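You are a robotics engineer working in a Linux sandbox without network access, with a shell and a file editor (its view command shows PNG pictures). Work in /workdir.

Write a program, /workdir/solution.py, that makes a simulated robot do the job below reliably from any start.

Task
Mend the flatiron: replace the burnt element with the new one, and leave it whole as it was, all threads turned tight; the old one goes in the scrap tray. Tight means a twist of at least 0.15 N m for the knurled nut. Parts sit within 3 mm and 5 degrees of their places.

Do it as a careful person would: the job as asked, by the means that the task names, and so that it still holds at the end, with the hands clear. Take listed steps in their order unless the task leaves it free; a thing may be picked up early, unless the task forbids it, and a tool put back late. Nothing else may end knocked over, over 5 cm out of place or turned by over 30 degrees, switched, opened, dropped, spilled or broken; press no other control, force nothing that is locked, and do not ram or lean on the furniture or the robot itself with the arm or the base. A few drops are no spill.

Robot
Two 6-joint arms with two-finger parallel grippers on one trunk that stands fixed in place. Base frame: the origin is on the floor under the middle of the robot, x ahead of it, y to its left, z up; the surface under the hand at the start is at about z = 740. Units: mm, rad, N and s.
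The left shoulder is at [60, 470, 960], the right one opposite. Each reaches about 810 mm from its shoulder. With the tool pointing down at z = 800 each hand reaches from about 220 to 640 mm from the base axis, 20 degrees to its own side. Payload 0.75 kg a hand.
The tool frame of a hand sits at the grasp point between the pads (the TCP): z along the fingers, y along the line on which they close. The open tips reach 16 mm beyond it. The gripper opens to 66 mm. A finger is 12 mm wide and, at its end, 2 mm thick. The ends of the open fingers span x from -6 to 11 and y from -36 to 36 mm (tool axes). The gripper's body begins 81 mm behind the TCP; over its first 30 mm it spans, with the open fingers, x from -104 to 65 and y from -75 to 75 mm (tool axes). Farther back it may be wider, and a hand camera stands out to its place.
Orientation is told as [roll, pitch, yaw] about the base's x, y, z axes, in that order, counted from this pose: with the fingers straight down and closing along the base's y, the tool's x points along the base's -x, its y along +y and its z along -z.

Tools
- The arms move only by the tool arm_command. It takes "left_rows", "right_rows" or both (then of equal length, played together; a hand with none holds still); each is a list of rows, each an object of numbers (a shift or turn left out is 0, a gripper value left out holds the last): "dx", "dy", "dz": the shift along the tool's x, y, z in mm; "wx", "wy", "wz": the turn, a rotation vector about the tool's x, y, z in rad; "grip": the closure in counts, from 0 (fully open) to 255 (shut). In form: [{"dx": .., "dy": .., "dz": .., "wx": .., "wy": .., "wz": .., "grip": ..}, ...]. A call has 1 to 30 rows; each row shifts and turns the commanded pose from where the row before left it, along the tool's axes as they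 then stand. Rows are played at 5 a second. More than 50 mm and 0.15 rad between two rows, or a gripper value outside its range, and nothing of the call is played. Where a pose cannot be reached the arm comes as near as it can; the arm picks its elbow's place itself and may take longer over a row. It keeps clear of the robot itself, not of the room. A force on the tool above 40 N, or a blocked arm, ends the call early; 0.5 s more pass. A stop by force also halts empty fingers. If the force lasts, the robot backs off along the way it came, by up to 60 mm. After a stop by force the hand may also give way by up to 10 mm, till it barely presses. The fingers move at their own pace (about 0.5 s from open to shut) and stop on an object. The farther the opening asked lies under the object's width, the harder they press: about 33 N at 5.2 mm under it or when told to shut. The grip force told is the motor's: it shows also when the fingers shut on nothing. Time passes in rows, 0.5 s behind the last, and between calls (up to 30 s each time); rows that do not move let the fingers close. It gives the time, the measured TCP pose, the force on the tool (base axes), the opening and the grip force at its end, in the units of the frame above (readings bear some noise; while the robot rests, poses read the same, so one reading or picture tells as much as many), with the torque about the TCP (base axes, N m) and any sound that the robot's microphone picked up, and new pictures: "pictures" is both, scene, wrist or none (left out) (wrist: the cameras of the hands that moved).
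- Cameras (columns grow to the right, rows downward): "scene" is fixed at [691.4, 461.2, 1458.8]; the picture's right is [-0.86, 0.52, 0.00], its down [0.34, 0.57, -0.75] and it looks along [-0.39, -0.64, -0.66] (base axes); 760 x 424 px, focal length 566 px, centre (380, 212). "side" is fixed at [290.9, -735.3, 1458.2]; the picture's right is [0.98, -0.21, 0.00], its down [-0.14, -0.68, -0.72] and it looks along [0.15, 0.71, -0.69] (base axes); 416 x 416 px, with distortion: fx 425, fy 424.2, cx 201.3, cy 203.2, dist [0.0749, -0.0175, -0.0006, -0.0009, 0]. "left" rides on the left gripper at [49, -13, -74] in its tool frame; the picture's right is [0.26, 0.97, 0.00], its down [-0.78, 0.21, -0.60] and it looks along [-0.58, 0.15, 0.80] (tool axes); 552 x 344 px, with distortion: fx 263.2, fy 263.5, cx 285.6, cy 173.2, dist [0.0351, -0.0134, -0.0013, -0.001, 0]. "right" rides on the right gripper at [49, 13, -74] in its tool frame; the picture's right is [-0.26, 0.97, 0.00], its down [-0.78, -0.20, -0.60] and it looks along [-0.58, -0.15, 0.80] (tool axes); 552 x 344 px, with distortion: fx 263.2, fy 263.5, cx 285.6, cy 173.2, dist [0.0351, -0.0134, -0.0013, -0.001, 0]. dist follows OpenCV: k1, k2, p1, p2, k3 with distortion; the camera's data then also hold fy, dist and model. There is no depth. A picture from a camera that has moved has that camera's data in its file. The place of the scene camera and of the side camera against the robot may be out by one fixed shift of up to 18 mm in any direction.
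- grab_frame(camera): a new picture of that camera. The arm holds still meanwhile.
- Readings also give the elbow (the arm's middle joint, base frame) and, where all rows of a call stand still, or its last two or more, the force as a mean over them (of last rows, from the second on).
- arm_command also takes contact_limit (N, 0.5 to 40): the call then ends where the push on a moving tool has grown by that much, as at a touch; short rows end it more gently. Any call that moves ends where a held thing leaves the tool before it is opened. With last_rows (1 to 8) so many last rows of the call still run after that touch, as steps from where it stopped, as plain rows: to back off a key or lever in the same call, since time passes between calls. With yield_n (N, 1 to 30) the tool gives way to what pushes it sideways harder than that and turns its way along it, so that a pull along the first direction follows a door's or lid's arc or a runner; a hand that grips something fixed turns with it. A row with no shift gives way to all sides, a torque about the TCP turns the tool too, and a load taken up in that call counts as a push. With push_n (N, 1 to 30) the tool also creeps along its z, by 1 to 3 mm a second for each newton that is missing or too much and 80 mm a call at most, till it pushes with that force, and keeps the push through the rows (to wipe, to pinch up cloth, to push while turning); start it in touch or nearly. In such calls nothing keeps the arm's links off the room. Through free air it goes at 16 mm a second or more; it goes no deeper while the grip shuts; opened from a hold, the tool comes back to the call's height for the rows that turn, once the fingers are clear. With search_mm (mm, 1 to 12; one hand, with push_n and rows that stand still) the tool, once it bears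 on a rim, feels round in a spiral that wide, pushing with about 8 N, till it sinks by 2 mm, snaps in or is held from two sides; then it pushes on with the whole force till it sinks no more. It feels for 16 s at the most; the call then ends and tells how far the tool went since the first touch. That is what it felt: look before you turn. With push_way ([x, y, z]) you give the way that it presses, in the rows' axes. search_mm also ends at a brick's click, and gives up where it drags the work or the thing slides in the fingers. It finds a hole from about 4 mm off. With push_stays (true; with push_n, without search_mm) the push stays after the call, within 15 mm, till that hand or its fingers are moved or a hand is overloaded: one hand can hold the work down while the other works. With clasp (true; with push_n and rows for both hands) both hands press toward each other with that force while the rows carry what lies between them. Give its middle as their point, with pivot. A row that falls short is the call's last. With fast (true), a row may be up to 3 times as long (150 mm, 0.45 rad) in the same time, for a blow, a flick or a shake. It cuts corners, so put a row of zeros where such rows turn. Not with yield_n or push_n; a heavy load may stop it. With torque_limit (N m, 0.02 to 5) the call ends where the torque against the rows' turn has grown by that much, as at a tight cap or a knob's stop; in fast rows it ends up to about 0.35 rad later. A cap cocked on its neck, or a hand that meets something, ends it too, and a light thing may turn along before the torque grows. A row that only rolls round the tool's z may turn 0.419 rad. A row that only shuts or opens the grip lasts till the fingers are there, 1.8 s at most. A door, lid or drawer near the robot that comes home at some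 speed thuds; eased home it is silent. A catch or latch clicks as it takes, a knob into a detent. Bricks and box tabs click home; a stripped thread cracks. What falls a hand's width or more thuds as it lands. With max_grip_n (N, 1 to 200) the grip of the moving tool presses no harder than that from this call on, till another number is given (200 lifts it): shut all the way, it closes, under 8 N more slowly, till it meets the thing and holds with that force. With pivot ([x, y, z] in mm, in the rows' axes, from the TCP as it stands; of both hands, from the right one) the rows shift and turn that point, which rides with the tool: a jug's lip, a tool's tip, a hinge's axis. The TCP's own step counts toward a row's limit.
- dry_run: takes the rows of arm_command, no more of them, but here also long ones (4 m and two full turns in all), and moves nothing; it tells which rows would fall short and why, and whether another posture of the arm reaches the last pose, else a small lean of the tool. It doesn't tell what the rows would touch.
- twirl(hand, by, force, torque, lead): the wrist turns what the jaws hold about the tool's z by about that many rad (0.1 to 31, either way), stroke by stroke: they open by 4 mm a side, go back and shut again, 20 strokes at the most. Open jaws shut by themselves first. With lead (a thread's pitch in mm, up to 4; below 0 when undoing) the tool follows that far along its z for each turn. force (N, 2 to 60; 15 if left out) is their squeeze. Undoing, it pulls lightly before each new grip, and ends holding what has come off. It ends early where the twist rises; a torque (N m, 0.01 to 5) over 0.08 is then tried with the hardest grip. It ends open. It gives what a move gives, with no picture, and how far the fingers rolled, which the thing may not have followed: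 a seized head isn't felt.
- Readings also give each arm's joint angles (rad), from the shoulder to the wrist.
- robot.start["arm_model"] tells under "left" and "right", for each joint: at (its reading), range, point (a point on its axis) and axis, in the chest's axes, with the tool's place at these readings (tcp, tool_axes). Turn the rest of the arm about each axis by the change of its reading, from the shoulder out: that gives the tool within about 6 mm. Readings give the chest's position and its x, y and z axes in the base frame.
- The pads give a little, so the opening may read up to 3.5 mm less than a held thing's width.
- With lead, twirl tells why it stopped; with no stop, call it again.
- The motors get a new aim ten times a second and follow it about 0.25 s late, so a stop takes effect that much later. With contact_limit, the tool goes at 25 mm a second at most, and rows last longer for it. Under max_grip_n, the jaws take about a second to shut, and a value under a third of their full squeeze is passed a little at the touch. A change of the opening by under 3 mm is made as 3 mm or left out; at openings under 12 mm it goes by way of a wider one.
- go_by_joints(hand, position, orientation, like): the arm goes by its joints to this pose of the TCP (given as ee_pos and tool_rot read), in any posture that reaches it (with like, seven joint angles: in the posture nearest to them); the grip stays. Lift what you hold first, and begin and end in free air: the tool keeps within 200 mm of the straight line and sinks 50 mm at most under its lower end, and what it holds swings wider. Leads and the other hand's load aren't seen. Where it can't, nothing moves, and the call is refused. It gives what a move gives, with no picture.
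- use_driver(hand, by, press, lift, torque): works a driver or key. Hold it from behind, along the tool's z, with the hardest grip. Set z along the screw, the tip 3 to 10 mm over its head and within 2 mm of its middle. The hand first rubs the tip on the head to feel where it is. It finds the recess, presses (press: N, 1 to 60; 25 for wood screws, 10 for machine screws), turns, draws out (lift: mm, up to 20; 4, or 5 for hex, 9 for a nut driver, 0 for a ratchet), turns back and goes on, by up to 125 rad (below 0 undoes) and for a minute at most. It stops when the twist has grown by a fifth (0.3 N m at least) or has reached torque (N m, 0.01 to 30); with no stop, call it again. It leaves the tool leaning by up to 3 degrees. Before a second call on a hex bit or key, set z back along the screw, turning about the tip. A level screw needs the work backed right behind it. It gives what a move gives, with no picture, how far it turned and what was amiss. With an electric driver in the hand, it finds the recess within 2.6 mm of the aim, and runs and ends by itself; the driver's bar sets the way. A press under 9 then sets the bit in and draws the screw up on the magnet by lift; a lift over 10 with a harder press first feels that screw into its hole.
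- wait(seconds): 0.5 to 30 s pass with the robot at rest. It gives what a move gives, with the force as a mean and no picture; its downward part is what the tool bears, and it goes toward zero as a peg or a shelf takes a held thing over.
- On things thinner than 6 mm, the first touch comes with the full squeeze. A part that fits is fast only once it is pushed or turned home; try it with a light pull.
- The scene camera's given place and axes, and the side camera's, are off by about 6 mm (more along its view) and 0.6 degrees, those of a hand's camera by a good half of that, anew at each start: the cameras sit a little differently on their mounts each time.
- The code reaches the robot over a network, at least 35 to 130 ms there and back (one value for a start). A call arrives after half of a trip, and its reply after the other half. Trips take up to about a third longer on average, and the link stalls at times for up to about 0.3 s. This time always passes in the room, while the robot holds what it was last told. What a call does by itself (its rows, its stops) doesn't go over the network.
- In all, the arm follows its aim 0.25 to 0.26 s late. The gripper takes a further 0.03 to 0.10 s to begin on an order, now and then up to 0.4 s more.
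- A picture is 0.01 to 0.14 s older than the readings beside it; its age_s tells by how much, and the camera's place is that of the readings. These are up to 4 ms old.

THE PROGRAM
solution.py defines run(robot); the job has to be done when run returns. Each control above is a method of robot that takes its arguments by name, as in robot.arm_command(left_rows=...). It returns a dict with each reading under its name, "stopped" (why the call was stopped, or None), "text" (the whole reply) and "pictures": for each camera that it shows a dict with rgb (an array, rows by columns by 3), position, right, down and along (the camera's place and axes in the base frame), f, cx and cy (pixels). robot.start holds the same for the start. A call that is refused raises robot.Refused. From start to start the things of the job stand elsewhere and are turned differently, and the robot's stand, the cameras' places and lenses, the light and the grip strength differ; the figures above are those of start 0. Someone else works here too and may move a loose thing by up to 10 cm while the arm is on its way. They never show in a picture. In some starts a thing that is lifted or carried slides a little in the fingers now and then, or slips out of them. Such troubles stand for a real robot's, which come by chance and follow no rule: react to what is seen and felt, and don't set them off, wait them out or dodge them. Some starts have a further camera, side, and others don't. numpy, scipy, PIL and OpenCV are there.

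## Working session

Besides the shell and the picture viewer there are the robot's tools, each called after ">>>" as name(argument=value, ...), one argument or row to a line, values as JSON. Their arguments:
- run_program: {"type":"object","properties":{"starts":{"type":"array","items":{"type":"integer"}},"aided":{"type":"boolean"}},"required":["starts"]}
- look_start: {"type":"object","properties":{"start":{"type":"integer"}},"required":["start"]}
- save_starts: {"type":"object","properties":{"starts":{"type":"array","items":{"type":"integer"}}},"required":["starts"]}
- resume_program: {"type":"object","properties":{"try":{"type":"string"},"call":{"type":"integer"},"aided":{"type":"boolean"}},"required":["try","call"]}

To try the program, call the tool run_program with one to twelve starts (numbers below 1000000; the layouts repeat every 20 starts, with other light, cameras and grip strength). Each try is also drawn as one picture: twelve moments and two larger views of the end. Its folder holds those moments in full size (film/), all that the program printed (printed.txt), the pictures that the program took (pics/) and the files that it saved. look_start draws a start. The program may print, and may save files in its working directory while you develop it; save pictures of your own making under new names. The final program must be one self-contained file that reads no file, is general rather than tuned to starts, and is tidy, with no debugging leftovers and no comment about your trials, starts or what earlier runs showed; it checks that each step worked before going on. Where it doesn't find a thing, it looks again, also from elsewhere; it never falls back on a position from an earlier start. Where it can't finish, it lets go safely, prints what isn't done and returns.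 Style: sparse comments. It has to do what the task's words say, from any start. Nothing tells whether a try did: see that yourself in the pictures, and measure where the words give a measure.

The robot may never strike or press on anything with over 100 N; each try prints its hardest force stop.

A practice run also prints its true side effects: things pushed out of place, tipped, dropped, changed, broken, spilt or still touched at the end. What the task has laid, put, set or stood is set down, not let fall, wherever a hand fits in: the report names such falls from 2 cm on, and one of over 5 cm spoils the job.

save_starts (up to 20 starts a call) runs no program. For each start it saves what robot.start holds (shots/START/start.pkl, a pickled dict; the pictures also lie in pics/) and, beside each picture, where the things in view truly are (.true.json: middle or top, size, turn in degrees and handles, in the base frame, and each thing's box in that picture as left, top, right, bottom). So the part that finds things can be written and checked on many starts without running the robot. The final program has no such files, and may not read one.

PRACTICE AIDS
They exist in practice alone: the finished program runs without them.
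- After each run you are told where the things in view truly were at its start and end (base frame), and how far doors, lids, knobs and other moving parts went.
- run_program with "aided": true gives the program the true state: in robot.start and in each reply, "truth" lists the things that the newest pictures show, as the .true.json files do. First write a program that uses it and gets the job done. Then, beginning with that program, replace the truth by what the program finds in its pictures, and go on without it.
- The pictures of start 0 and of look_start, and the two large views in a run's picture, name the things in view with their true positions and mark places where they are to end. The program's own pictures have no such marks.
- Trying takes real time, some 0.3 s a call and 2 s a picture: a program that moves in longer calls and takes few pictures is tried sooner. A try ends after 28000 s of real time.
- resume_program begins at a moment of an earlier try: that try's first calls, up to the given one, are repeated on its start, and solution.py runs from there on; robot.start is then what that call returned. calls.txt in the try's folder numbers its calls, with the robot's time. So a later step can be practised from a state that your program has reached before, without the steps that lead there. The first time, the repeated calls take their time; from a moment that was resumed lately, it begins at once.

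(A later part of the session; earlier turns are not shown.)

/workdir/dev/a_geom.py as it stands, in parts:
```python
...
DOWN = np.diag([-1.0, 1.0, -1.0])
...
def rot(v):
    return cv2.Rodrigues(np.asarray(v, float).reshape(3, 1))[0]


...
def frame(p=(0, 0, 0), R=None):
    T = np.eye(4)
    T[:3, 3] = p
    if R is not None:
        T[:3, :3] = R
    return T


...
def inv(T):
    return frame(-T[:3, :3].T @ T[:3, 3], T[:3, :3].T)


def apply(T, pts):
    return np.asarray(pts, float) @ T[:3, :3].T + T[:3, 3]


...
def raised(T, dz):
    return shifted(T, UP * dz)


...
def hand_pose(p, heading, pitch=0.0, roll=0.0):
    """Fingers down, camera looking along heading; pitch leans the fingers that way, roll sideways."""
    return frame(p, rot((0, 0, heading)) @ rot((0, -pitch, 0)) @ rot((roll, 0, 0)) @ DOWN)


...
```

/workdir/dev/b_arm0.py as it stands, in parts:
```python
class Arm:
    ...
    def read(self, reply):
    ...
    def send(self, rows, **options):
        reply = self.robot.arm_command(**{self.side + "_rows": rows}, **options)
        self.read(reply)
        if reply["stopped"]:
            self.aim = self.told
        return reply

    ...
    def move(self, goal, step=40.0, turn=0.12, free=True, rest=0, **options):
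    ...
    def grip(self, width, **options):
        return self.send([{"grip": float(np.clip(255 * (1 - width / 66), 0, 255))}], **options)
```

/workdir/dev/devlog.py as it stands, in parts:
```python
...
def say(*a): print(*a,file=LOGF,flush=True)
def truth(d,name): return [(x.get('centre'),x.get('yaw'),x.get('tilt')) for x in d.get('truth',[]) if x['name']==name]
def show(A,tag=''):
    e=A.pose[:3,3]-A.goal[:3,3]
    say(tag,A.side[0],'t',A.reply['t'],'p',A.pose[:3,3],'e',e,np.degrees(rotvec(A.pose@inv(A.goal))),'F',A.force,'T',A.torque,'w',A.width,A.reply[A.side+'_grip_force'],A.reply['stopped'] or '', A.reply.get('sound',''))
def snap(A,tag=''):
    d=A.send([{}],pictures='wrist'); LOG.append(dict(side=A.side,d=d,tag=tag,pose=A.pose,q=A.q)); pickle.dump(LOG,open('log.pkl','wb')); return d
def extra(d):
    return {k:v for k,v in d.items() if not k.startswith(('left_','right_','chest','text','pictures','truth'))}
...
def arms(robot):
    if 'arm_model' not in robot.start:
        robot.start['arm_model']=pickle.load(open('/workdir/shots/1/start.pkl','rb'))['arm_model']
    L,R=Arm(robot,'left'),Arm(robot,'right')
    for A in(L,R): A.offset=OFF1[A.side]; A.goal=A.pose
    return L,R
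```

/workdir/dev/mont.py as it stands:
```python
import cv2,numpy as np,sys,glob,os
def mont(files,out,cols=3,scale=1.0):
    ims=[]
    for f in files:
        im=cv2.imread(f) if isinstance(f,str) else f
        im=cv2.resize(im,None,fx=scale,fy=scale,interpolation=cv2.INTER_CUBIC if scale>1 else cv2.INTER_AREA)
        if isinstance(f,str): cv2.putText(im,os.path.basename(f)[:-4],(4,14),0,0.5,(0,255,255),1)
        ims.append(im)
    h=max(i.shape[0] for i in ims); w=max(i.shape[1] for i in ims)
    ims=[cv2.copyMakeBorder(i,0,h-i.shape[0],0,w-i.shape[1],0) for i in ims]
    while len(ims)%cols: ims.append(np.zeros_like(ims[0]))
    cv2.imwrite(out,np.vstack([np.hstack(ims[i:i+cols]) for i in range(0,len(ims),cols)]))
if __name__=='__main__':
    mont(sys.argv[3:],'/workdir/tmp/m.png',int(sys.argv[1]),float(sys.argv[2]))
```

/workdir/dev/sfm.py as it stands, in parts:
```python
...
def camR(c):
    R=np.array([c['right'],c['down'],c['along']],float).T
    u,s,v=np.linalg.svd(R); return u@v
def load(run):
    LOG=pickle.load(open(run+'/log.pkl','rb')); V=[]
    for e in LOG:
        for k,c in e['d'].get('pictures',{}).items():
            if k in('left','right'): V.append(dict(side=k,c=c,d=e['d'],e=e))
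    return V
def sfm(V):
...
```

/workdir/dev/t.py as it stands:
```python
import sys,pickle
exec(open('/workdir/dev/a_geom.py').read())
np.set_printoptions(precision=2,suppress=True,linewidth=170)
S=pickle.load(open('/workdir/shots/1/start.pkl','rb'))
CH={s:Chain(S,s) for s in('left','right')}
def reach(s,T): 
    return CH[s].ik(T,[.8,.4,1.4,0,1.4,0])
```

>>> run_program(
  starts=[1],
  aided=true,
)

```text
start 1: the program ran to its end; ended at 79 s after 24 calls; force stops 0; side effects: none; picture: runs/005_start1/film.png
truly, at the start (base frame, mm): new element middle [360.0, 206.0, 773.0], turned -90.0 degrees; iron cover middle [360.0, -38.0, 804.0], turned -90.0 degrees; knurled nut middle [360.0, -102.0, 802.0], turned -90.0 degrees; knurled nut middle [360.0, 53.0, 802.0], turned -90.0 degrees; scrap top [420.0, -243.0, 756.0], turned -90.0 degrees; sole plate middle [360.0, -39.0, 779.0], turned -90.0 degrees; iron repair board middle [420.0, 0.0, 751.0], turned -90.0 degrees; scrap tray middle [420.0, -243.0, 763.0], turned -90.0 degrees; thread cop middle [390.0, 375.0, 775.0], turned -90.0 degrees; binding tape roll middle [308.0, 375.0, 750.0], turned -90.0 degrees; wedge pusher middle [472.0, 375.0, 791.0], turned -90.0 degrees; coil drift middle [532.0, 375.0, 803.0], turned -90.0 degrees
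truly, at the end (base frame, mm): new element middle [360.0, 206.0, 773.0], turned -90.0 degrees; iron cover middle [359.0, -38.0, 804.0], turned -91.0 degrees; knurled nut middle [360.0, -102.0, 802.0], turned 19.0 degrees; knurled nut middle [361.0, 53.0, 802.0], turned -90.0 degrees; scrap top [420.0, -243.0, 756.0], turned -90.0 degrees; sole plate middle [360.0, -38.0, 779.0], turned -90.0 degrees; iron repair board middle [420.0, 0.0, 751.0], turned -90.0 degrees; scrap tray middle [420.0, -243.0, 763.0], turned -90.0 degrees; flatiron leaflet middle [713.0, 24.0, 873.0], turned -84.0 degrees; wedge pusher middle [472.0, 375.0, 791.0], turned -90.0 degrees; coil drift middle [532.0, 375.0, 803.0], turned -90.0 degrees; thread cop middle [390.0, 375.0, 775.0], turned -90.0 degrees; tool stand middle [502.0, 375.0, 754.0], turned -90.0 degrees; binding tape roll middle [308.0, 375.0, 750.0], turned -90.0 degrees
```

```bash
cd /workdir; r=$(ls -d runs/* | tail -1); cat $r/log.txt | cut -c1-330; cd $r/pics; python3 ../../../dev/mont.py 3 1 $(ls *.png | grep -v ^000)
```

```text
 r t 4.8 p [ 350.34 -102.36  901.73] e [-1.66 -0.36  1.73] [-0.12  0.01 -0.07] F [-1.8 -1.3  0.6] T [-0.08  0.12  0.  ] w 66.0 0.1  
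 r t 6.8 p [354.38 -97.96 836.3 ] e [1.88 1.54 1.3 ] [ 0.14  0.04 -0.07] F [ 1.1 -0.2  1.4] T [-0.07  0.08 -0.01] w 40.1 0.1  
 r t 7.6 p [ 353.07 -100.18  832.43] e [ 0.57 -0.68 -2.57] [-0.09  0.06 -0.03] F [2.3 3.2 0.3] T [-0.06  0.12 -0.05] w 40.1 0.0  
 r t 8.4 p [ 353.07 -100.17  832.43] e [ 0.57 -0.67 -2.57] [-0.09  0.06  0.09] F [ 1.1  2.1 -1.5] T [ 0.04 -0.05 -0.03] w 40.1 0.0  
 r t 9.2 p [ 351.67 -100.47  832.36] e [-0.83 -0.97 -2.64] [-0.25  0.19  0.15] F [ 1.3  1.5 -1.2] T [ 0.12 -0.07  0.03] w 40.1 0.0  
 r t 10.4 p [353.17 -97.78 822.98] e [0.67 1.72 7.98] [ 0.48 -0.42 -0.02] F [ 0.7 -0.3  1.7] T [-0.1   0.08  0.01] w 40.1 0.1  
 r t 11.4 p [351.94 -99.11 814.49] e [-0.56  0.39 -0.51] [-0.06  0.02 -0.02] F [-0.2 -2.   1. ] T [-0.08  0.07 -0.04] w 40.1 0.1  
 r t 12.2 p [352.14 -99.52 814.59] e [-0.36 -0.02 -0.41] [-0.18 -0.02  0.1 ] F [1.  0.2 0.2] T [-0.06  0.04 -0.03] w 40.1 0.1  
 r t 13.0 p [351.55 -98.59 814.06] e [-0.95  0.91 -0.94] [0.23 0.   0.09] F [2.5 2.3 1. ] T [-0.12  0.04  0.05] w 40.1 0.1  
 l t 19.0 p [447.43   7.51 879.  ] e [-2.57 -2.49 -1.  ] [-0.17 -0.24 -0.55] F [-7.5  6.3 -1.3] T [ 0.04 -0.11  0.03] w 66.0 0.0  
grip r t 21.4 p [352.3  -99.65 813.8 ] e [-0.2  -0.15 -1.2 ] [0.16 0.26 0.22] F [-0.1 -1.3 -0.8] T [ 0.19  0.04 -0.01] w 21.1 18.5  
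twirl r t 72.6 p [353.92 -99.6  825.54] e [ 1.42 -0.1  10.54] [ 0.84 -0.76 41.05] F [-0.5 -1.1  0.8] T [0. 0. 0.] w 0.0 19.6 the grip shut on nothing 
{'stopped': 'the grip shut on nothing', 't': 72.6, 'fingers rolled': -1.431, 'strokes': 3} [([360.0, -102.0, 802.0], 19.0, 0), ([361.0, 53.0, 802.0], -90.0, 0)]
t: 72.6
left_ee_pos: [454.5, 7.9, 888.1]
left_tool_rot: [0.044, -0.499, -2.248]
left_force: [-7.4, 6.7, -0.3]
left_mean force: [-7.36, 6.36, -0.41]
left_torque: [-0.01, -0.15, 0.02]
left_gripper_width: 66.0
left_grip_force: 0.0
left_joint angles: [0.707, 1.04, 0.0, 0.52, 0.496, 1.522, -1.541]
left_elbow: [280.1, 282.1, 1059.8]
right_ee_pos: [357.5, -90.9, 827.9]
right_tool_rot: [-0.07, -0.007, 2.217]
right_force: [-0.5, -1.1, 0.8]
right_mean force: [-0.55, -0.72, 0.83]
right_torque: [0.0, 0.0, 0.0]
right_gripper_width: 0.0
right_grip_force: 19.6
right_joint angles: [0.911, 0.565, 0.0, 1.546, -0.016, 0.962, -1.299]
right_elbow: [188.9, -303.0, 1181.0]
chest position: [0.0, -0.1, 960.0]
chest axes: [[1.0, 0.0, 0.0], [0.0, 1.0, 0.0], [0.0, 0.0, 1.0]]
fingers rolled: -1.431
strokes: 3
stopped: the grip shut on nothing
twirl r t 75.5 p [353.92 -99.6  825.54] e [ 1.42 -0.1  10.54] [ 0.84 -0.76 41.05] F [-0.9 -0.3  0.3] T [-0.02  0.03  0.03] w 0.0 20.3 the jaws are shut, and hold nothing 
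{'stopped': 'the jaws are shut, and hold nothing', 't': 75.5, 'fingers rolled': 0.0, 'strokes': 0} [([360.0, -102.0, 802.0], 19.0, 0), ([361.0, 53.0, 802.0], -90.0, 0)]
twirl r t 78.4 p [353.92 -99.6  825.54] e [ 1.42 -0.1  10.54] [ 0.84 -0.76 41.05] F [-1.9 -1.1 -0.1] T [-0.08 -0.03  0.  ] w 0.0 19.7 the jaws are shut, and hold nothing 
{'stopped': 'the jaws are shut, and hold nothing', 't': 78.4, 'fingers rolled': 0.0, 'strokes': 0} [([360.0, -102.0, 802.0], 19.0, 0), ([361.0, 53.0, 802.0], -90.0, 0)]
```

View /workdir/tmp/m.png

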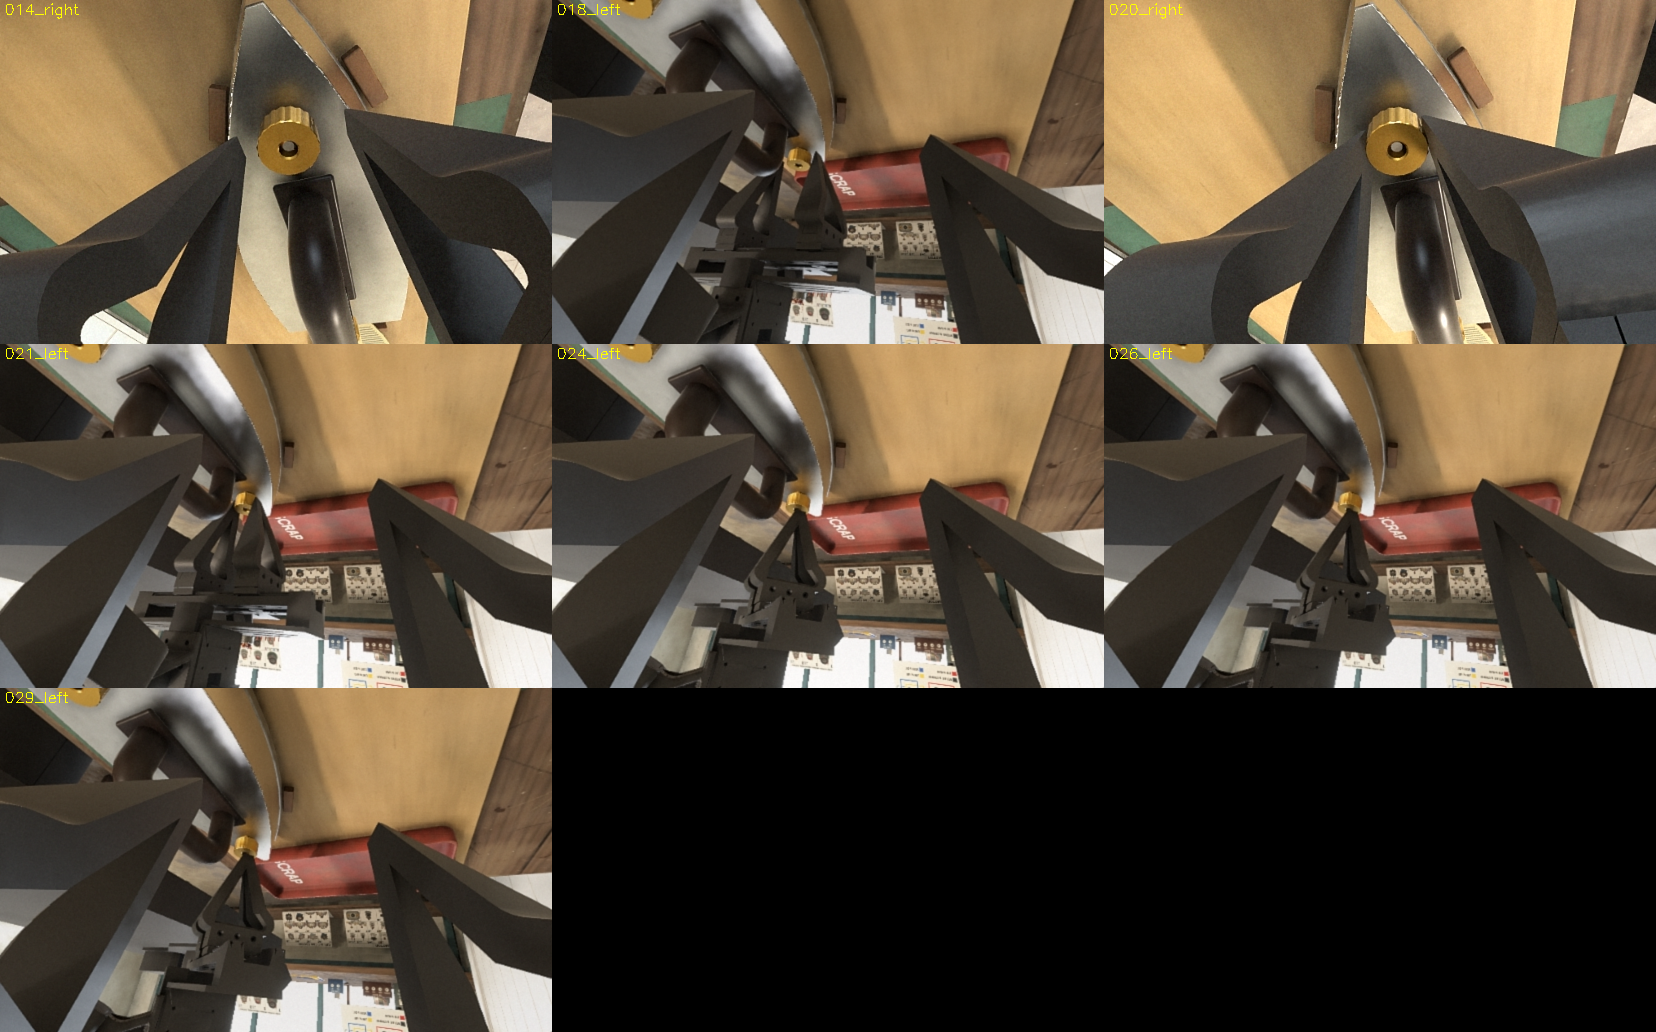

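```bash
cd /workdir; cat runs/005_start1/calls.txt | sed -n 12,20p; cat > dev/e4.py <<'EOF'
def run(robot):
    L,R=arms(robot)
    for A in (L,R): A.FRICTION=A.FRICTION*0.6
    h=math.pi/2
    G=lambda z,a=0: hand_pose([352.5,-102.5,z],h+a)@frame([-1,0,0])
    R.grip(30)
    for i in range(4): R.move(G(814)); show(R)
    R.send([{'wz':.33}]*2); show(R,'rolled')
    R.grip(0,max_grip_n=25); show(R,'grip')
    for i in range(8):
        d=R.send([{'wz':-.02}]); show(R,'break'); say(truth(d,'knurled nut')[0])
    d=R.send([{'wz':-.29}]*4); show(R); say(truth(d,'knurled nut'))
    for i in range(40):
        d=R.send([{'grip':145},{'dz':-.2}]+[{'wz':.33}]*4+[{},{'grip':255}]+[{'wz':-.33}]*4); show(R,i); say(truth(d,'knurled nut')[0],extra(d))
        if i%6==5: snap(L); snap(R)
        if d['stopped']: break
EOF
cat dev/a_geom.py dev/b_arm0.py dev/devlog.py dev/e4.py > solution.py
```

```text
12 13.8 s arm_command
13 18.0 s arm_command
14 19.0 s arm_command
15 19.8 s arm_command
16 21.4 s arm_command
17 22.2 s arm_command
18 23.0 s arm_command
19 72.6 s twirl
20 73.4 s arm_command
```

>>> resume_program(
  try="runs/005_start1",
  call=15,
  aided=true,
)

```text
start 1: the program ran to its end; ended at 198 s after 68 calls; force stops 0; side effects: ir nut0 is still touched; picture: runs/006_start1/film.png
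truly, at the start (base frame, mm): new element middle [360.0, 206.0, 773.0], turned -90.0 degrees; iron cover middle [360.0, -38.0, 804.0], turned -90.0 degrees; knurled nut middle [360.0, -102.0, 802.0], turned -90.0 degrees; knurled nut middle [360.0, 53.0, 802.0], turned -90.0 degrees; scrap top [420.0, -243.0, 756.0], turned -90.0 degrees; sole plate middle [360.0, -39.0, 779.0], turned -90.0 degrees; iron repair board middle [420.0, 0.0, 751.0], turned -90.0 degrees; scrap tray middle [420.0, -243.0, 763.0], turned -90.0 degrees; thread cop middle [390.0, 375.0, 775.0], turned -90.0 degrees; binding tape roll middle [308.0, 375.0, 750.0], turned -90.0 degrees; wedge pusher middle [472.0, 375.0, 791.0], turned -90.0 degrees; coil drift middle [532.0, 375.0, 803.0], turned -90.0 degrees
truly, at the end (base frame, mm): new element middle [360.0, 206.0, 773.0], turned -90.0 degrees; iron cover middle [359.0, -37.0, 804.0], turned -90.0 degrees; knurled nut middle [359.0, -102.0, 808.0], turned 89.0 degrees; knurled nut middle [360.0, 54.0, 802.0], turned -90.0 degrees; scrap top [420.0, -243.0, 756.0], turned -90.0 degrees; sole plate middle [359.0, -38.0, 779.0], turned -90.0 degrees; iron repair board middle [420.0, 0.0, 751.0], turned -90.0 degrees; scrap tray middle [420.0, -243.0, 763.0], turned -90.0 degrees; flatiron leaflet middle [713.0, 24.0, 873.0], turned -84.0 degrees; wedge pusher middle [472.0, 375.0, 791.0], turned -90.0 degrees; coil drift middle [532.0, 375.0, 803.0], turned -90.0 degrees; thread cop middle [390.0, 375.0, 775.0], turned -90.0 degrees; tool stand middle [502.0, 375.0, 754.0], turned -90.0 degrees; binding tape roll middle [308.0, 375.0, 750.0], turned -90.0 degrees
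```

```bash
cd /workdir; r=$(ls -d runs/* | tail -1); cat $r/log.txt | cut -c1-230 | sed -e 's/ e \[[^]]*\]//' -e "s/{'stopped': None, 't'.*//" | paste - - | tr -s ' '; cd $r/pics; python3 ../../../dev/mont.py 4 0.75 $(ls *.png | grep -v ^000)
```

```text
 r t 21.8 p [ 352.42 -100.69 813.09] [ 0. 0.02 -0.02] F [ 2.5 3.1 -0.8] T [-0.11 0.11 0. ] w 29.9 0.1 	 r t 22.6 p [ 351.48 -102.37 811.95] [-0.26 0.28 -0.01] F [ 3.2 3.3 -1.5] T [-0.05 0.02 -0.01] w 29.9 0.0 
 r t 23.4 p [ 353.79 -102.4 811.77] [ 0. -0.09 0.08] F [ 3.4 4.8 -2.5] T [-0.09 0.08 -0.04] w 29.9 0.1 	 r t 24.2 p [ 353.29 -102.79 813.08] [-0.07 -0.1 -0.32] F [ 1.3 1.8 -3.2] T [ 0.08 -0.06 0.02] w 29.9 0.0 
rolled r t 25.2 p [ 351.58 -102.97 813.55] [ -0.41 0.05 -37.02] F [-0.6 -0.5 -0.1] T [ 0.22 -0.18 0.15] w 29.9 0.1 	grip r t 26.4 p [ 351.57 -103.17 813.66] [ -0.48 0.06 -37.42] F [-0.2 -1. 0.4] T [ 0.11 -0.11 0.16] w 20.4 22.9 
break r t 27.2 p [ 351.66 -103.25 813.67] [ -0.42 0.18 -37.18] F [ 0.5 1.1 -0.1] T [-0.12 -0.1 -0.04] w 20.4 22.3 	([360.0, -101.0, 802.0], -90.0, 0)
break r t 28.0 p [ 351.74 -103.22 813.68] [ -0.34 0.33 -36.49] F [0.6 1.5 0.9] T [-0.09 -0.06 -0.03] w 20.4 22.4 	([360.0, -101.0, 802.0], -90.0, 0)
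break r t 28.9 p [ 351.64 -103.84 813.99] [ -0.49 0.21 -34.89] F [-0.6 0. 0. ] T [-0.06 -0.08 -0.02] w 20.1 21.8 	([360.0, -101.0, 802.0], -90.0, 0)
break r t 29.7 p [ 351.73 -103.92 813.99] [ -0.45 0.29 -34.26] F [ 2.5 3.1 -0.1] T [-0.09 0.14 -0.04] w 20.1 21.3 	([360.0, -101.0, 802.0], -90.0, 0)
break r t 30.5 p [ 351.83 -104.02 813.99] [ -0.43 0.28 -33.11] F [1.3 0.1 0. ] T [ 0.02 0.15 -0.08] w 20.1 21.1 	([360.0, -101.0, 802.0], -90.0, 0)
break r t 31.4 p [ 351.83 -104.11 813.99] [ -0.38 0.33 -31.79] F [-0.4 -0.3 -0.8] T [-0.05 -0.08 -0.06] w 20.1 21.0 	([360.0, -101.0, 802.0], -90.0, 0)
break r t 32.2 p [ 351.92 -104.11 813.99] [ -0.35 0.37 -30.76] F [ 0.5 0.2 -0.8] T [-0.07 0.09 -0.08] w 19.7 20.6 	([360.0, -101.0, 802.0], -90.0, 0)
break r t 33.0 p [ 351.93 -104.12 813.98] [ -0.36 0.29 -29.96] F [2. 1.6 0.4] T [-0.07 0.12 -0.1 ] w 19.7 20.6 	([360.0, -101.0, 802.0], -90.0, 0)
 r t 34.4 p [ 353.84 -103.84 814.02] [ 0.05 0.17 36.91] F [2.8 3.5 0.8] T [ 0. -0.03 -0.01] w 19.7 20.6 	[([359.0, -101.0, 802.0], -26.0, 0), ([360.0, 54.0, 802.0], -90.0, 0)]
0 r t 38.4 p [ 352.95 -103.24 814.23] [ 0.06 0.24 36.4 ] F [ 2.6 1.8 -0.4] T [-0.11 0.15 -0.13] w 20.1 21.9 	([359.0, -101.0, 802.0], 48.0, 0) 
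1 r t 42.6 p [ 354.13 -104.45 815.04] [-0.2 0.23 37.09] F [ 1.7 1.1 -0.5] T [ 0.07 0.03 -0.03] w 19.4 26.4 	([359.0, -101.0, 802.0], 112.0, 0) 
2 r t 46.6 p [ 352.46 -103.33 815.14] [-0.02 0.28 36.17] F [ 3. 1.7 -0.4] T [ 0.05 0.12 -0.16] w 20.1 21.8 	([359.0, -101.0, 802.0], -173.0, 0) 
3 r t 50.4 p [ 352.46 -103.14 815.44] [-0.04 0.27 35.89] F [2.4 2.4 0.3] T [ 0.2 0.16 -0.17] w 21.1 22.3 	([359.0, -101.0, 803.0], -99.0, 0) 
4 r t 54.2 p [ 352.56 -103.15 815.84] [-0.13 0.25 36.35] F [1.7 2.1 0.7] T [ 0.2 0.13 -0.13] w 19.7 22.7 	([359.0, -101.0, 803.0], -26.0, 0) 
5 r t 58.1 p [ 352.45 -103.23 816.26] [-0.14 0.37 36.64] F [0.3 0.8 0.8] T [ 0.11 0.08 -0.1 ] w 20.1 21.8 	([359.0, -101.0, 803.0], 50.0, 0) 
6 r t 63.4 p [ 352.56 -102.62 816.74] [ 0.04 0.29 36.24] F [2.1 2.6 0.7] T [ 0. 0.14 -0.12] w 21.1 21.9 	([359.0, -101.0, 803.0], 125.0, 0) 
7 r t 67.3 p [ 352.26 -102.73 816.94] [-0.02 0.28 36.35] F [ 3.5 3.5 -0.5] T [ 0.14 0.21 -0.13] w 19.7 22.6 	([359.0, -101.0, 803.0], -162.0, 0) 
8 r t 71.4 p [ 352.16 -103.02 817.23] [ 0.03 0.23 36.92] F [1.4 0.8 0.3] T [-0.05 -0.01 -0.07] w 20.1 22.2 	([359.0, -101.0, 804.0], -85.0, 0) 
9 r t 75.1 p [ 351.77 -102.32 817.33] [ 0.08 0.24 35.72] F [ 2.5 2.4 -0.2] T [ 0.14 0.23 -0.26] w 21.1 22.2 	([359.0, -101.0, 804.0], -11.0, 0) 
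10 r t 79.1 p [ 352.17 -102.42 817.51] [ 0.15 0.14 36.52] F [0.5 1.4 0.6] T [ 0.06 0.01 -0.13] w 19.7 23.1 	([359.0, -101.0, 804.0], 63.0, 0) 
11 r t 82.6 p [ 352.28 -102.54 817.81] [ 0.04 0.11 36.64] F [2.2 2.6 0.1] T [ 0.19 0.06 -0.08] w 20.4 21.0 	([359.0, -101.0, 804.0], 138.0, 0) 
12 r t 88.0 p [ 352.27 -102.43 818.03] [ 0.02 0.23 36.81] F [2.7 2.5 0.1] T [-0.05 0.17 -0.09] w 21.1 22.5 	([359.0, -101.0, 804.0], -145.0, 0) 
13 r t 91.8 p [ 352.16 -102.11 818.23] [ 0.12 0.25 36.52] F [ 2.3 1.5 -0.4] T [ 0.1 0.07 -0.13] w 19.7 23.0 	([359.0, -101.0, 805.0], -72.0, 0) 
14 r t 95.7 p [ 352.17 -102.23 818.82] [ 0.04 0.17 36.93] F [ 0.7 0.5 -0.1] T [-0.02 0.03 -0.08] w 20.4 21.9 	([359.0, -101.0, 805.0], 4.0, 0) 
15 r t 99.5 p [ 352.08 -102.13 819.02] [ 0.04 0.17 36.93] F [2. 2.3 0.8] T [-0.06 0.09 -0.02] w 21.1 22.2 	([359.0, -101.0, 805.0], 79.0, 0) 
16 r t 103.4 p [ 352.09 -102.05 819.2 ] [-0.01 0.04 36.64] F [2. 3.4 0.3] T [-0.01 0.25 -0.11] w 19.7 22.2 	([359.0, -101.0, 805.0], 153.0, 0) 
17 r t 107.3 p [ 352.07 -101.92 819.32] [ 0.09 0.19 36.76] F [1.7 3.3 0.6] T [ 0.13 0.13 -0.1 ] w 20.7 23.0 	([359.0, -101.0, 805.0], -133.0, 0) 
18 r t 112.8 p [ 352.26 -102.31 819.52] [ 0.12 0.19 37.21] F [2.7 3.5 0.3] T [-0.16 0.05 -0.04] w 20.7 22.2 	([359.0, -101.0, 806.0], -57.0, 0) 
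19 r t 116.4 p [ 352.56 -102.41 819.72] [ 0.11 0.19 37.1 ] F [2.9 2.5 0.3] T [-0.16 0.04 0.01] w 19.7 22.8 	([359.0, -102.0, 806.0], 18.0, 0) 
20 r t 120.4 p [ 352.28 -102.02 819.81] [ 0.07 0.12 37.21] F [1.4 0.8 0.7] T [ 0.1 -0.02 -0.01] w 20.7 22.2 	([359.0, -102.0, 806.0], 94.0, 0) 
21 r t 124.3 p [ 352.19 -101.63 819.9 ] [ 0.11 0.07 36.7 ] F [1.7 2.4 0.6] T [ 0.09 0.1 -0.06] w 20.7 22.2 	([359.0, -102.0, 806.0], 168.0, 0) 
22 r t 128.3 p [ 352.38 -102.12 820.2 ] [ 0.11 0.07 36.7 ] F [2.5 2.9 0.4] T [-0.05 0.07 -0.04] w 19.7 22.5 	([359.0, -102.0, 807.0], -118.0, 0) 
23 r t 132.1 p [ 352.47 -102.31 820.62] [ 0.07 0.12 37.27] F [ 1. 1.8 -0.6] T [-0.03 0. -0.03] w 20.7 22.1 	([359.0, -102.0, 807.0], -42.0, 0) 
24 r t 137.3 p [ 352.48 -102.23 820.82] [-0. 0.11 36.93] F [2.5 3.5 0.4] T [-0.05 0.24 -0.05] w 20.7 22.8 	([359.0, -102.0, 807.0], 33.0, 0) 
25 r t 141.1 p [ 352.18 -101.93 821.02] [-0. 0.11 37.05] F [ 2.1 3. -0.5] T [ 0.04 0.14 -0.04] w 19.7 22.8 	([359.0, -101.0, 807.0], 108.0, 0) 
26 r t 145.1 p [ 351.98 -101.91 821.12] [ 0.11 0.13 36.82] F [ 0.3 0.9 -0.7] T [ 0.18 -0.04 -0.05] w 20.7 22.1 	([359.0, -101.0, 807.0], -177.0, 0) 
27 r t 148.9 p [ 351.98 -101.91 821.22] [ 0.12 0.13 37.05] F [ 0.8 1.4 -0.3] T [ 0.01 0.05 -0.03] w 20.7 22.0 	([359.0, -101.0, 808.0], -102.0, 0) 
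28 r t 152.7 p [ 352.17 -102.52 821.53] [-0.06 0.15 37.16] F [ 2. 2. -0.2] T [-0.1 0.04 0.02] w 19.7 23.1 	([359.0, -102.0, 808.0], -27.0, 0) 
29 r t 156.6 p [ 352.38 -102.43 821.52] [-0.06 0.09 37.05] F [ 2.6 2. -0.8] T [ 0.02 0.06 -0.02] w 19.7 22.0 	([359.0, -101.0, 808.0], 55.0, 1) 
30 r t 162.3 p [ 352.06 -102.6 821.63] [ 0.06 0.18 37.22] F [1.9 2.5 0.8] T [-0.1 0.03 0.02] w 21.1 21.8 	([359.0, -102.0, 808.0], 131.0, 0) 
31 r t 166.2 p [ 352.15 -102.59 821.95] [ 0.04 0.3 37.22] F [1.1 3.6 0.6] T [-0.04 0.08 0. ] w 20.7 22.2 	([359.0, -102.0, 808.0], -152.0, 0) 
32 r t 170.1 p [ 352.07 -102.32 821.93] [-0.06 0.15 37.22] F [ 2.1 2.9 -0.7] T [-0.07 0.05 -0.02] w 19.4 22.3 	([359.0, -102.0, 808.0], -74.0, 0) 
33 r t 173.8 p [ 352.28 -101.92 822.1 ] [ 0.09 0.01 37.05] F [2.8 2.8 0.7] T [-0.03 0.07 -0.03] w 20.7 22.3 	([360.0, -102.0, 808.0], 1.0, 0) 
34 r t 177.4 p [ 352.18 -101.92 822.11] [ 0.07 0.06 37.05] F [3.2 4.1 0.9] T [-0.06 0.12 0. ] w 20.7 21.7 	([359.0, -101.0, 808.0], 76.0, 0) 
35 r t 181.2 p [ 352.18 -101.91 822.21] [ 0.13 0.08 37.05] F [ 1.5 2.7 -0.3] T [ 0.07 -0.01 -0.03] w 19.4 21.9 	([359.0, -101.0, 808.0], 151.0, 1) 
36 r t 186.6 p [ 351.76 -102.39 822.35] [ 0.05 0.3 37.51] F [ 0.7 2.4 -0.6] T [-0.04 -0.02 -0.03] w 20.7 22.1 	([359.0, -102.0, 808.0], -134.0, 0) 
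37 r t 190.1 p [ 351.87 -102.41 822.44] [-0.07 0.21 37.22] F [ 1.5 2.2 -0.4] T [0.06 0.05 0. ] w 20.7 22.1 	([359.0, -102.0, 808.0], -58.0, 0) 
38 r t 194.1 p [ 351.67 -102.2 822.64] [-0.01 0.23 37.34] F [1.3 2.8 0.1] T [-0.02 -0.03 0.04] w 19.4 23.0 	([359.0, -101.0, 808.0], 14.0, 0) 
39 r t 198.0 p [ 351.87 -102.1 822.64] [ 0.04 0.24 37.11] F [ 2.9 3.2 -0.4] T [ 0.05 0. -0.02] w 20.7 22.5 	([359.0, -102.0, 808.0], 89.0, 0) 
```

```bash
cd /workdir; for r in runs/*; do echo $r $(stat -c %y $r/solution.py | cut -c12-19) $(stat -c %y $r/film.png | cut -c12-19) $(stat -c %y $r/calls.txt | cut -c12-19) $(stat -c %w $r | cut -c12-19); done; ls -l --time-style=full-iso runs/006_start1/ runs/006_start1/pics | cut -c30-100 | head -30; ls -l --time-style=full-iso dev | cut -c30-100
```

```text
runs/002_start1 00:30:15 00:00:00 00:00:00 00:30:15
runs/003_start1 00:35:10 00:00:00 00:00:00 00:35:10
runs/003_start22 00:35:09 00:00:00 00:00:00 00:35:09
runs/004_start1 01:29:44 00:00:00 00:00:00 01:29:44
runs/005_start1 01:33:27 00:00:00 00:00:00 01:33:27
runs/006_start1 01:41:37 00:00:00 00:00:00 01:41:37


842 1970-01-01 00:00:00.000000000 +0000 calls.txt
096 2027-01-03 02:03:52.404676711 +0000 film
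214 1970-01-01 00:00:00.000000000 +0000 film.png
088 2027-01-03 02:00:57.684684558 +0000 log.pkl
162 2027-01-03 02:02:04.548681555 +0000 log.txt
096 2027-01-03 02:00:57.662633493 +0000 pics
  0 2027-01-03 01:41:37.844174328 +0000 printed.txt
580 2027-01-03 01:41:37.576711549 +0000 solution.py



76 1970-01-01 00:00:00.000000000 +0000 019_left.json
61 1970-01-01 00:00:00.000000000 +0000 019_left.png
77 1970-01-01 00:00:00.000000000 +0000 048_left.json
12 1970-01-01 00:00:00.000000000 +0000 048_left.png
79 1970-01-01 00:00:00.000000000 +0000 049_right.json
82 1970-01-01 00:00:00.000000000 +0000 049_right.png
78 1970-01-01 00:00:00.000000000 +0000 059_left.json
05 1970-01-01 00:00:00.000000000 +0000 059_left.png
78 1970-01-01 00:00:00.000000000 +0000 060_right.json
04 1970-01-01 00:00:00.000000000 +0000 060_right.png
78 1970-01-01 00:00:00.000000000 +0000 071_left.json
87 1970-01-01 00:00:00.000000000 +0000 071_left.png
78 1970-01-01 00:00:00.000000000 +0000 072_right.json
57 1970-01-01 00:00:00.000000000 +0000 072_right.png
78 1970-01-01 00:00:00.000000000 +0000 082_left.json
49 1970-01-01 00:00:00.000000000 +0000 082_left.png
78 1970-01-01 00:00:00.000000000 +0000 083_right.json

 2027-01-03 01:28:40.284771564 +0000 a_geom.py
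 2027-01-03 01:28:40.289320923 +0000 b_arm0.py
 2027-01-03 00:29:42.208930455 +0000 base0.py
 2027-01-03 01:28:40.291821493 +0000 devlog.py
 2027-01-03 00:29:42.212340258 +0000 e1.py
 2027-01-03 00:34:41.993810476 +0000 e2.py
 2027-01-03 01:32:55.776760090 +0000 e3.py
 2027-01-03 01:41:05.565226658 +0000 e4.py
 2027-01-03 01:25:27.112659472 +0000 fing.py
 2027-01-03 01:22:17.045246271 +0000 fit.py
 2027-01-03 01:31:21.716875881 +0000 fit2.py
 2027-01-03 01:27:23.936774993 +0000 fric.py
 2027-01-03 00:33:57.077655185 +0000 mont.py
 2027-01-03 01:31:21.704764315 +0000 ortho.py
 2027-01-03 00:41:13.565215890 +0000 sfm.py
 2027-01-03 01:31:01.911027863 +0000 t.py
```

```bash
cd /workdir; for r in runs/*; do echo $r start $(stat -c %y $r/solution.py | cut -c12-19) log $(stat -c %y $r/log.* $r/printed.txt 2>/dev/null| cut -c12-19 | tr '\n' ' ') film $(stat -c %y $r/film | cut -c12-19); done
```

```text
runs/002_start1 start 00:30:15 log 00:33:06 00:33:06 film 00:33:15
runs/003_start1 start 00:35:10 log 00:40:24 00:40:24 film 00:40:34
runs/003_start22 start 00:35:09 log 00:40:17 00:40:17 film 00:40:27
runs/004_start1 start 01:29:44 log 01:30:16 01:30:14 01:30:16 film 01:30:24
runs/005_start1 start 01:33:27 log 01:37:19 01:37:17 01:33:27 film 01:37:28
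runs/006_start1 start 01:41:37 log 02:00:57 02:02:04 01:41:37 film 02:03:52
```

```bash
cd /workdir; cat > dev/prof.py <<'EOF'
exec(open('/workdir/dev/t.py').read())
sys.path.insert(0,'/workdir/dev')
from sfm import camK,camR
def warp(rgb,R,p,P,shape):
    q=(P-p)@R; n=q[:,:2]/q[:,2:]; r2=(n**2).sum(1,keepdims=True); u=(n*(1+.0351*r2-.0134*r2**2)*263.3+[285.6-.5,173.2-.5]).reshape(*shape,2).astype(np.float32)
    return (255*(cv2.remap(rgb,u[...,0],u[...,1],cv2.INTER_CUBIC)[...,::-1]/255)**.6).astype(np.uint8)
def grid(o,S):
    for i in range(0,o.shape[0],10*S): o[i,::3]=(0,255,0)
    for i in range(0,o.shape[1],10*S): o[::3,i]=(0,255,0)
    return o
if __name__=='__main__':
  V,obs,X,e=pickle.load(open('runs/003_start1/sfm.pkl','rb'))
  G=rot(np.radians([0.18,0.7,1.1])); c=np.array([400,0,800]); s=1.01716
  out=[]; cand=[]
  ys,zs=np.meshgrid(np.arange(-130,80,.25),np.arange(870,780,-.25)); P=np.stack([ys*0+352.5,ys,zs+3],-1).reshape(-1,3)
  for v in V:
    R=G@v['Rt']; p=c+s*G@(v['pt']-c)+[-2.57,-4.9,-7.5]
    q=(np.array([352,-24,830])-p)@R
    if abs(q[0]/q[2])<.5 and -.6<q[1]/q[2]<.35: cand.append((abs(p[0]-352)/(p[2]-830),R,p,v))
  cand.sort(key=lambda a:-a[0])
  for a,R,p,v in cand[:2]: print(a,p); out.append(grid(warp(v['c']['rgb'],R,p,P,ys.shape),4))
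  # finger profile
  LOG=pickle.load(open('runs/005_start1/log.pkl','rb')); e=LOG[3]; print(e['side'],e['d']['right_gripper_width'])
  d=e['d']; cam=d['pictures']['left']
  told=lambda s:frame(d[s+'_ee_pos'],Rotation.from_euler('xyz',d[s+'_tool_rot']).as_matrix()@DOWN)
  Tc=e['pose']@frame([-3.04,-0.1,-0.42])@inv(told('left'))@frame(cam['position'],camR(cam)); TR=LOG[2]['pose']
  ys,zs=np.meshgrid(np.arange(-105,105,.25),np.arange(-84,26,.25)); P=apply(TR,np.stack([ys*0+3,ys,zs],-1).reshape(-1,3))
  out.append(grid(warp(cam['rgb'],Tc[:3,:3],Tc[:3,3],P,ys.shape),4))
  cv2.imwrite('tmp/a.png',np.vstack(out))
EOF
python3 dev/prof.py
```

```text
0.4825030029308315 [ 458.35 -257.43 1050.42]
0.4553829211672372 [278.06 -76.54 992.36]
left 21.1
```

View /workdir/tmp/a.png

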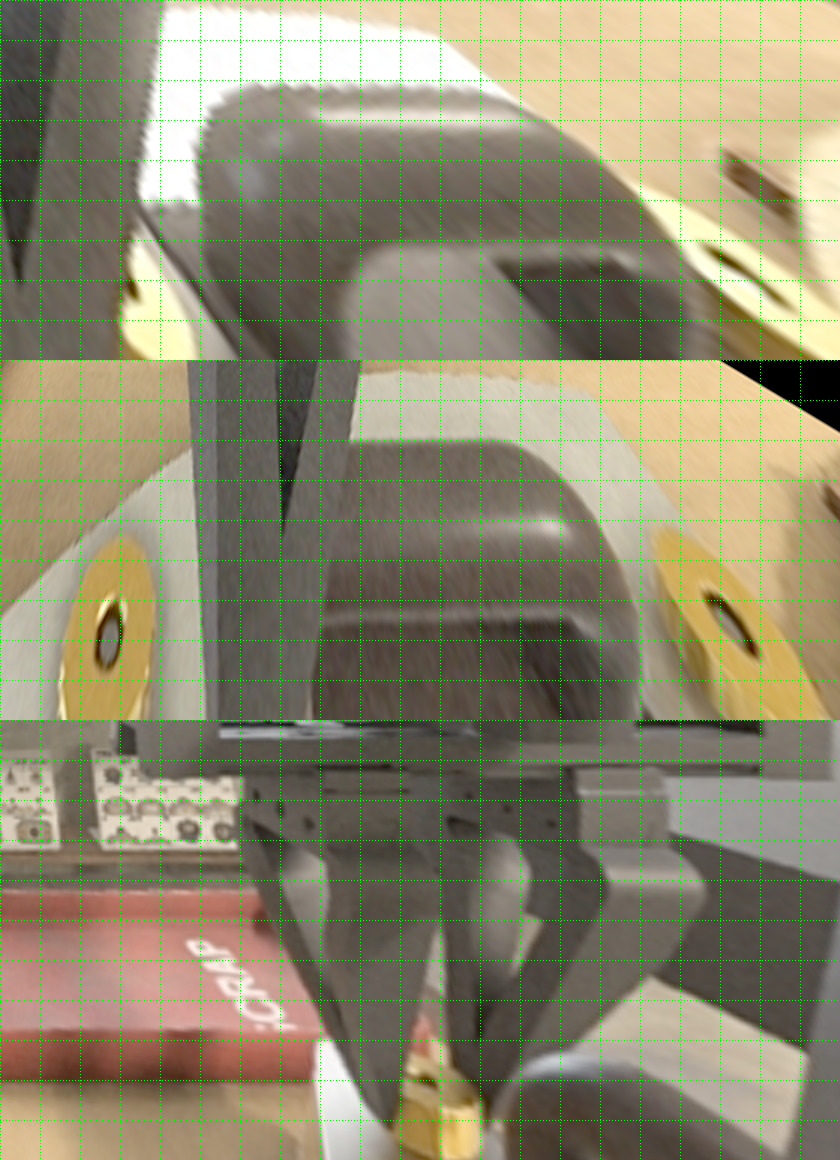

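```bash
cd /workdir
cat > dev/e5.py <<'EOF'
def run(robot):
    L,R=arms(robot)
    for A in (L,R): A.FRICTION=A.FRICTION*0.6
    h=math.pi/2
    L.move(hand_pose([400,150,950],-h))
    R.move(raised(R.pose,30),step=10); show(R,'lift'); say(truth(R.reply,'knurled nut')); snap(R)
    P=lambda z:hand_pose([292,-140,z],h)
    R.move(P(850)); R.move(P(800)); R.move(P(785)); show(R); snap(R); say(truth(R.reply,'knurled nut'))
    R.move(P(772),step=5); show(R); say(truth(R.reply,'knurled nut'))
    R.move(P(770),step=5,free=False); show(R); say(truth(R.reply,'knurled nut'))
    R.grip(36); R.move(P(800)); snap(R); R.move(P(900)); R.move(hand_pose([330,-250,950],h)); say(truth(R.reply,'knurled nut'))
    G=lambda z,a=0: hand_pose([352.5,54,z],-h+a)@frame([-1,0,0])
    L.grip(30); L.move(G(860)); 
    for i in range(2): L.move(G(835)); show(L)
    for i in range(3): L.move(G(816)); show(L)
    snap(L)
    L.send([{'wz':.418}]*2); show(L,'rolled')
    def rep(d,tag): show(L,tag); say('     ',[n for n in truth(d,'knurled nut') if n[0][1]>0])
    d=L.send([{'grip':255}]+[{'wz':-.418}]*4); rep(d,'first')
    for i in range(2):
        d=L.send(([{'grip':150}]+[{'wz':.418,'dz':-.07}]*4+[{'grip':255}]+[{'wz':-.418}]*4)*3); rep(d,'plain x3')
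    for i in range(2):
        d=L.send(([{'grip':150,'dz':-.27}]+[{'wz':.418}]*4+[{'grip':255,'dz':-.01}]+[{'wz':-.418}]*4)*3); rep(d,'nowait x3')
    try:
      for i in range(2):
        d=L.send(([{'grip':150}]+[{'wz':.836,'dz':-.13}]*2+[{'grip':255}]+[{'wz':-.836}]*2)*3,fast=True); rep(d,'fast x3')
    except robot.Refused as e: say(e)
    snap(L)
EOF
cat dev/a_geom.py dev/b_arm0.py dev/devlog.py dev/e5.py > solution.py
```

```text
(no output)
```

>>> resume_program(
  try="runs/006_start1",
  call=68,
  aided=true,
)

```text
start 1: the program ran to its end; ended at 216 s after 30 calls; force stops 0; side effects: none; picture: runs/007_start1/film.png
truly, at the start (base frame, mm): new element middle [360.0, 206.0, 773.0], turned -90.0 degrees; iron cover middle [360.0, -38.0, 804.0], turned -90.0 degrees; knurled nut middle [360.0, -102.0, 802.0], turned -90.0 degrees; knurled nut middle [360.0, 53.0, 802.0], turned -90.0 degrees; scrap top [420.0, -243.0, 756.0], turned -90.0 degrees; sole plate middle [360.0, -39.0, 779.0], turned -90.0 degrees; iron repair board middle [420.0, 0.0, 751.0], turned -90.0 degrees; scrap tray middle [420.0, -243.0, 763.0], turned -90.0 degrees; thread cop middle [390.0, 375.0, 775.0], turned -90.0 degrees; binding tape roll middle [308.0, 375.0, 750.0], turned -90.0 degrees; wedge pusher middle [472.0, 375.0, 791.0], turned -90.0 degrees; coil drift middle [532.0, 375.0, 803.0], turned -90.0 degrees
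truly, at the end (base frame, mm): new element middle [360.0, 206.0, 773.0], turned -90.0 degrees; iron cover middle [359.0, -41.0, 804.0], turned -89.0 degrees; knurled nut middle [300.0, -138.0, 760.0], turned -65.0 degrees; knurled nut middle [358.0, 50.0, 802.0], turned 58.0 degrees; scrap top [420.0, -243.0, 756.0], turned -90.0 degrees; sole plate middle [359.0, -42.0, 779.0], turned -89.0 degrees; iron repair board middle [420.0, 0.0, 751.0], turned -90.0 degrees; scrap tray middle [420.0, -243.0, 763.0], turned -90.0 degrees; thread cop middle [390.0, 375.0, 775.0], turned -90.0 degrees; binding tape roll middle [308.0, 375.0, 750.0], turned -90.0 degrees; wedge pusher middle [472.0, 375.0, 791.0], turned -90.0 degrees; flatiron leaflet middle [713.0, 24.0, 873.0], turned -84.0 degrees; tool stand middle [502.0, 375.0, 754.0], turned -90.0 degrees; coil drift middle [532.0, 375.0, 803.0], turned -90.0 degrees
```

```bash
cd /workdir; r=$(ls -d runs/* | tail -1); cat $r/log.txt | cut -c1-230 | sed -e 's/ e \[[^]]*\]//' | tr -s ' '; cd $r/pics; python3 ../../../dev/mont.py 3 0.8 $(ls *.png | tail -5)
```

```text
lift r t 155.9 p [ 351.4 -102.92 849.19] [0.11 0.16 0.41] F [ 0.6 1.6 -3.5] T [ 0.1 -0.11 0.02] w 19.7 23.0 
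[([358.0, -102.0, 836.0], -26.0, 0), ([360.0, 53.0, 802.0], -90.0, 0)]
 r t 160.4 p [ 290.78 -138.91 785.25] [0.09 0.06 0.35] F [-0.5 1.2 1.6] T [-0.07 0.03 -0.02] w 19.7 23.1 
[([299.0, -138.0, 771.0], -64.0, 0), ([360.0, 53.0, 802.0], -90.0, 0)]
 r t 162.4 p [ 291.19 -139.87 773.94] [0.02 0.15 0.16] F [-1.6 -2.2 8. ] T [-0.23 0.15 0.01] w 19.7 22.9 
[([299.0, -139.0, 760.0], -64.0, 0), ([360.0, 53.0, 802.0], -90.0, 0)]
 r t 163.2 p [ 291.76 -138.84 772.98] [ 0.14 -0.17 -0.26] F [-5.3 -3.8 15.9] T [-0.18 0.26 0. ] w 19.7 23.1 
[([300.0, -139.0, 760.0], -65.0, 0), ([360.0, 53.0, 802.0], -90.0, 0)]
[([300.0, -138.0, 760.0], -65.0, 0), ([360.0, 53.0, 802.0], -90.0, 0)]
 l t 171.9 p [354.27 50.5 837.04] [-0.83 -0.67 -0.16] F [0.5 0.2 1.8] T [0.05 0.09 0.03] w 29.9 0.2 
 l t 172.7 p [353.15 52.96 833.69] [-0.02 -0.2 0.13] F [-1.1 2.8 0.6] T [-0.1 -0.06 -0.01] w 29.9 0.0 
 l t 173.5 p [352.07 52.92 817.61] [ 0.09 0.24 -0.02] F [ 0.5 -1. 2.8] T [ 0.12 0.02 -0.01] w 29.9 0.1 
 l t 174.3 p [352.16 53.93 813.95] [ 0.38 0.35 -0.03] F [-1.7 1.5 1. ] T [0.01 0.11 0.05] w 29.9 0.1 
 l t 175.1 p [352.88 53.78 810.67] [ 0.06 -0.04 0.11] F [ 3.3 -5.1 -1.7] T [ 0.05 0.1 -0.01] w 29.9 0.1 
rolled l t 176.9 p [357.98 57.92 810.7 ] [ 0.26 -0.03 -46.15] F [ 4.8 -2.3 -0.3] T [-0.02 0.14 0.1 ] w 30.3 0.8 
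first l t 179.1 p [361.74 66.73 810.82] [ 1.46 -0.04 12.07] F [-1.6 1.6 -0.3] T [-0.11 -0.03 0.06] w 0.0 24.5 stopped in row 4 (left hand): the held thing left the tool; the commanded pose is now the measu
 [([359.0, 50.0, 802.0], -99.0, 0)]
plain x3 l t 188.1 p [362.34 66.72 811.71] [ 1.36 -0.1 11.66] F [-0.3 -0.1 1. ] T [-0.09 -0.01 0.01] w 0.0 24.0 
 [([358.0, 50.0, 802.0], -95.0, 0)]
plain x3 l t 197.1 p [362.46 66.62 812.42] [ 1.47 -0.1 11.79] F [ 1.2 -1.9 -0.4] T [-0.03 0.01 0.01] w 0.0 25.5 
 [([358.0, 50.0, 802.0], -86.0, 0)]
nowait x3 l t 206.1 p [362.28 67.32 812.73] [ 1.54 -0.09 11.68] F [ 0.7 -1.5 0.1] T [0.02 0.08 0.02] w 0.0 24.4 
 [([358.0, 50.0, 802.0], -17.0, 0)]
nowait x3 l t 215.2 p [361.56 66.14 813.09] [ 1.35 0.01 11.79] F [-0.1 -0.7 0.5] T [-0.08 -0.06 -0.01] w 0.0 24.1 
 [([358.0, 50.0, 802.0], 58.0, 0)]
row 2 steps farther than a row can; nothing moved
```

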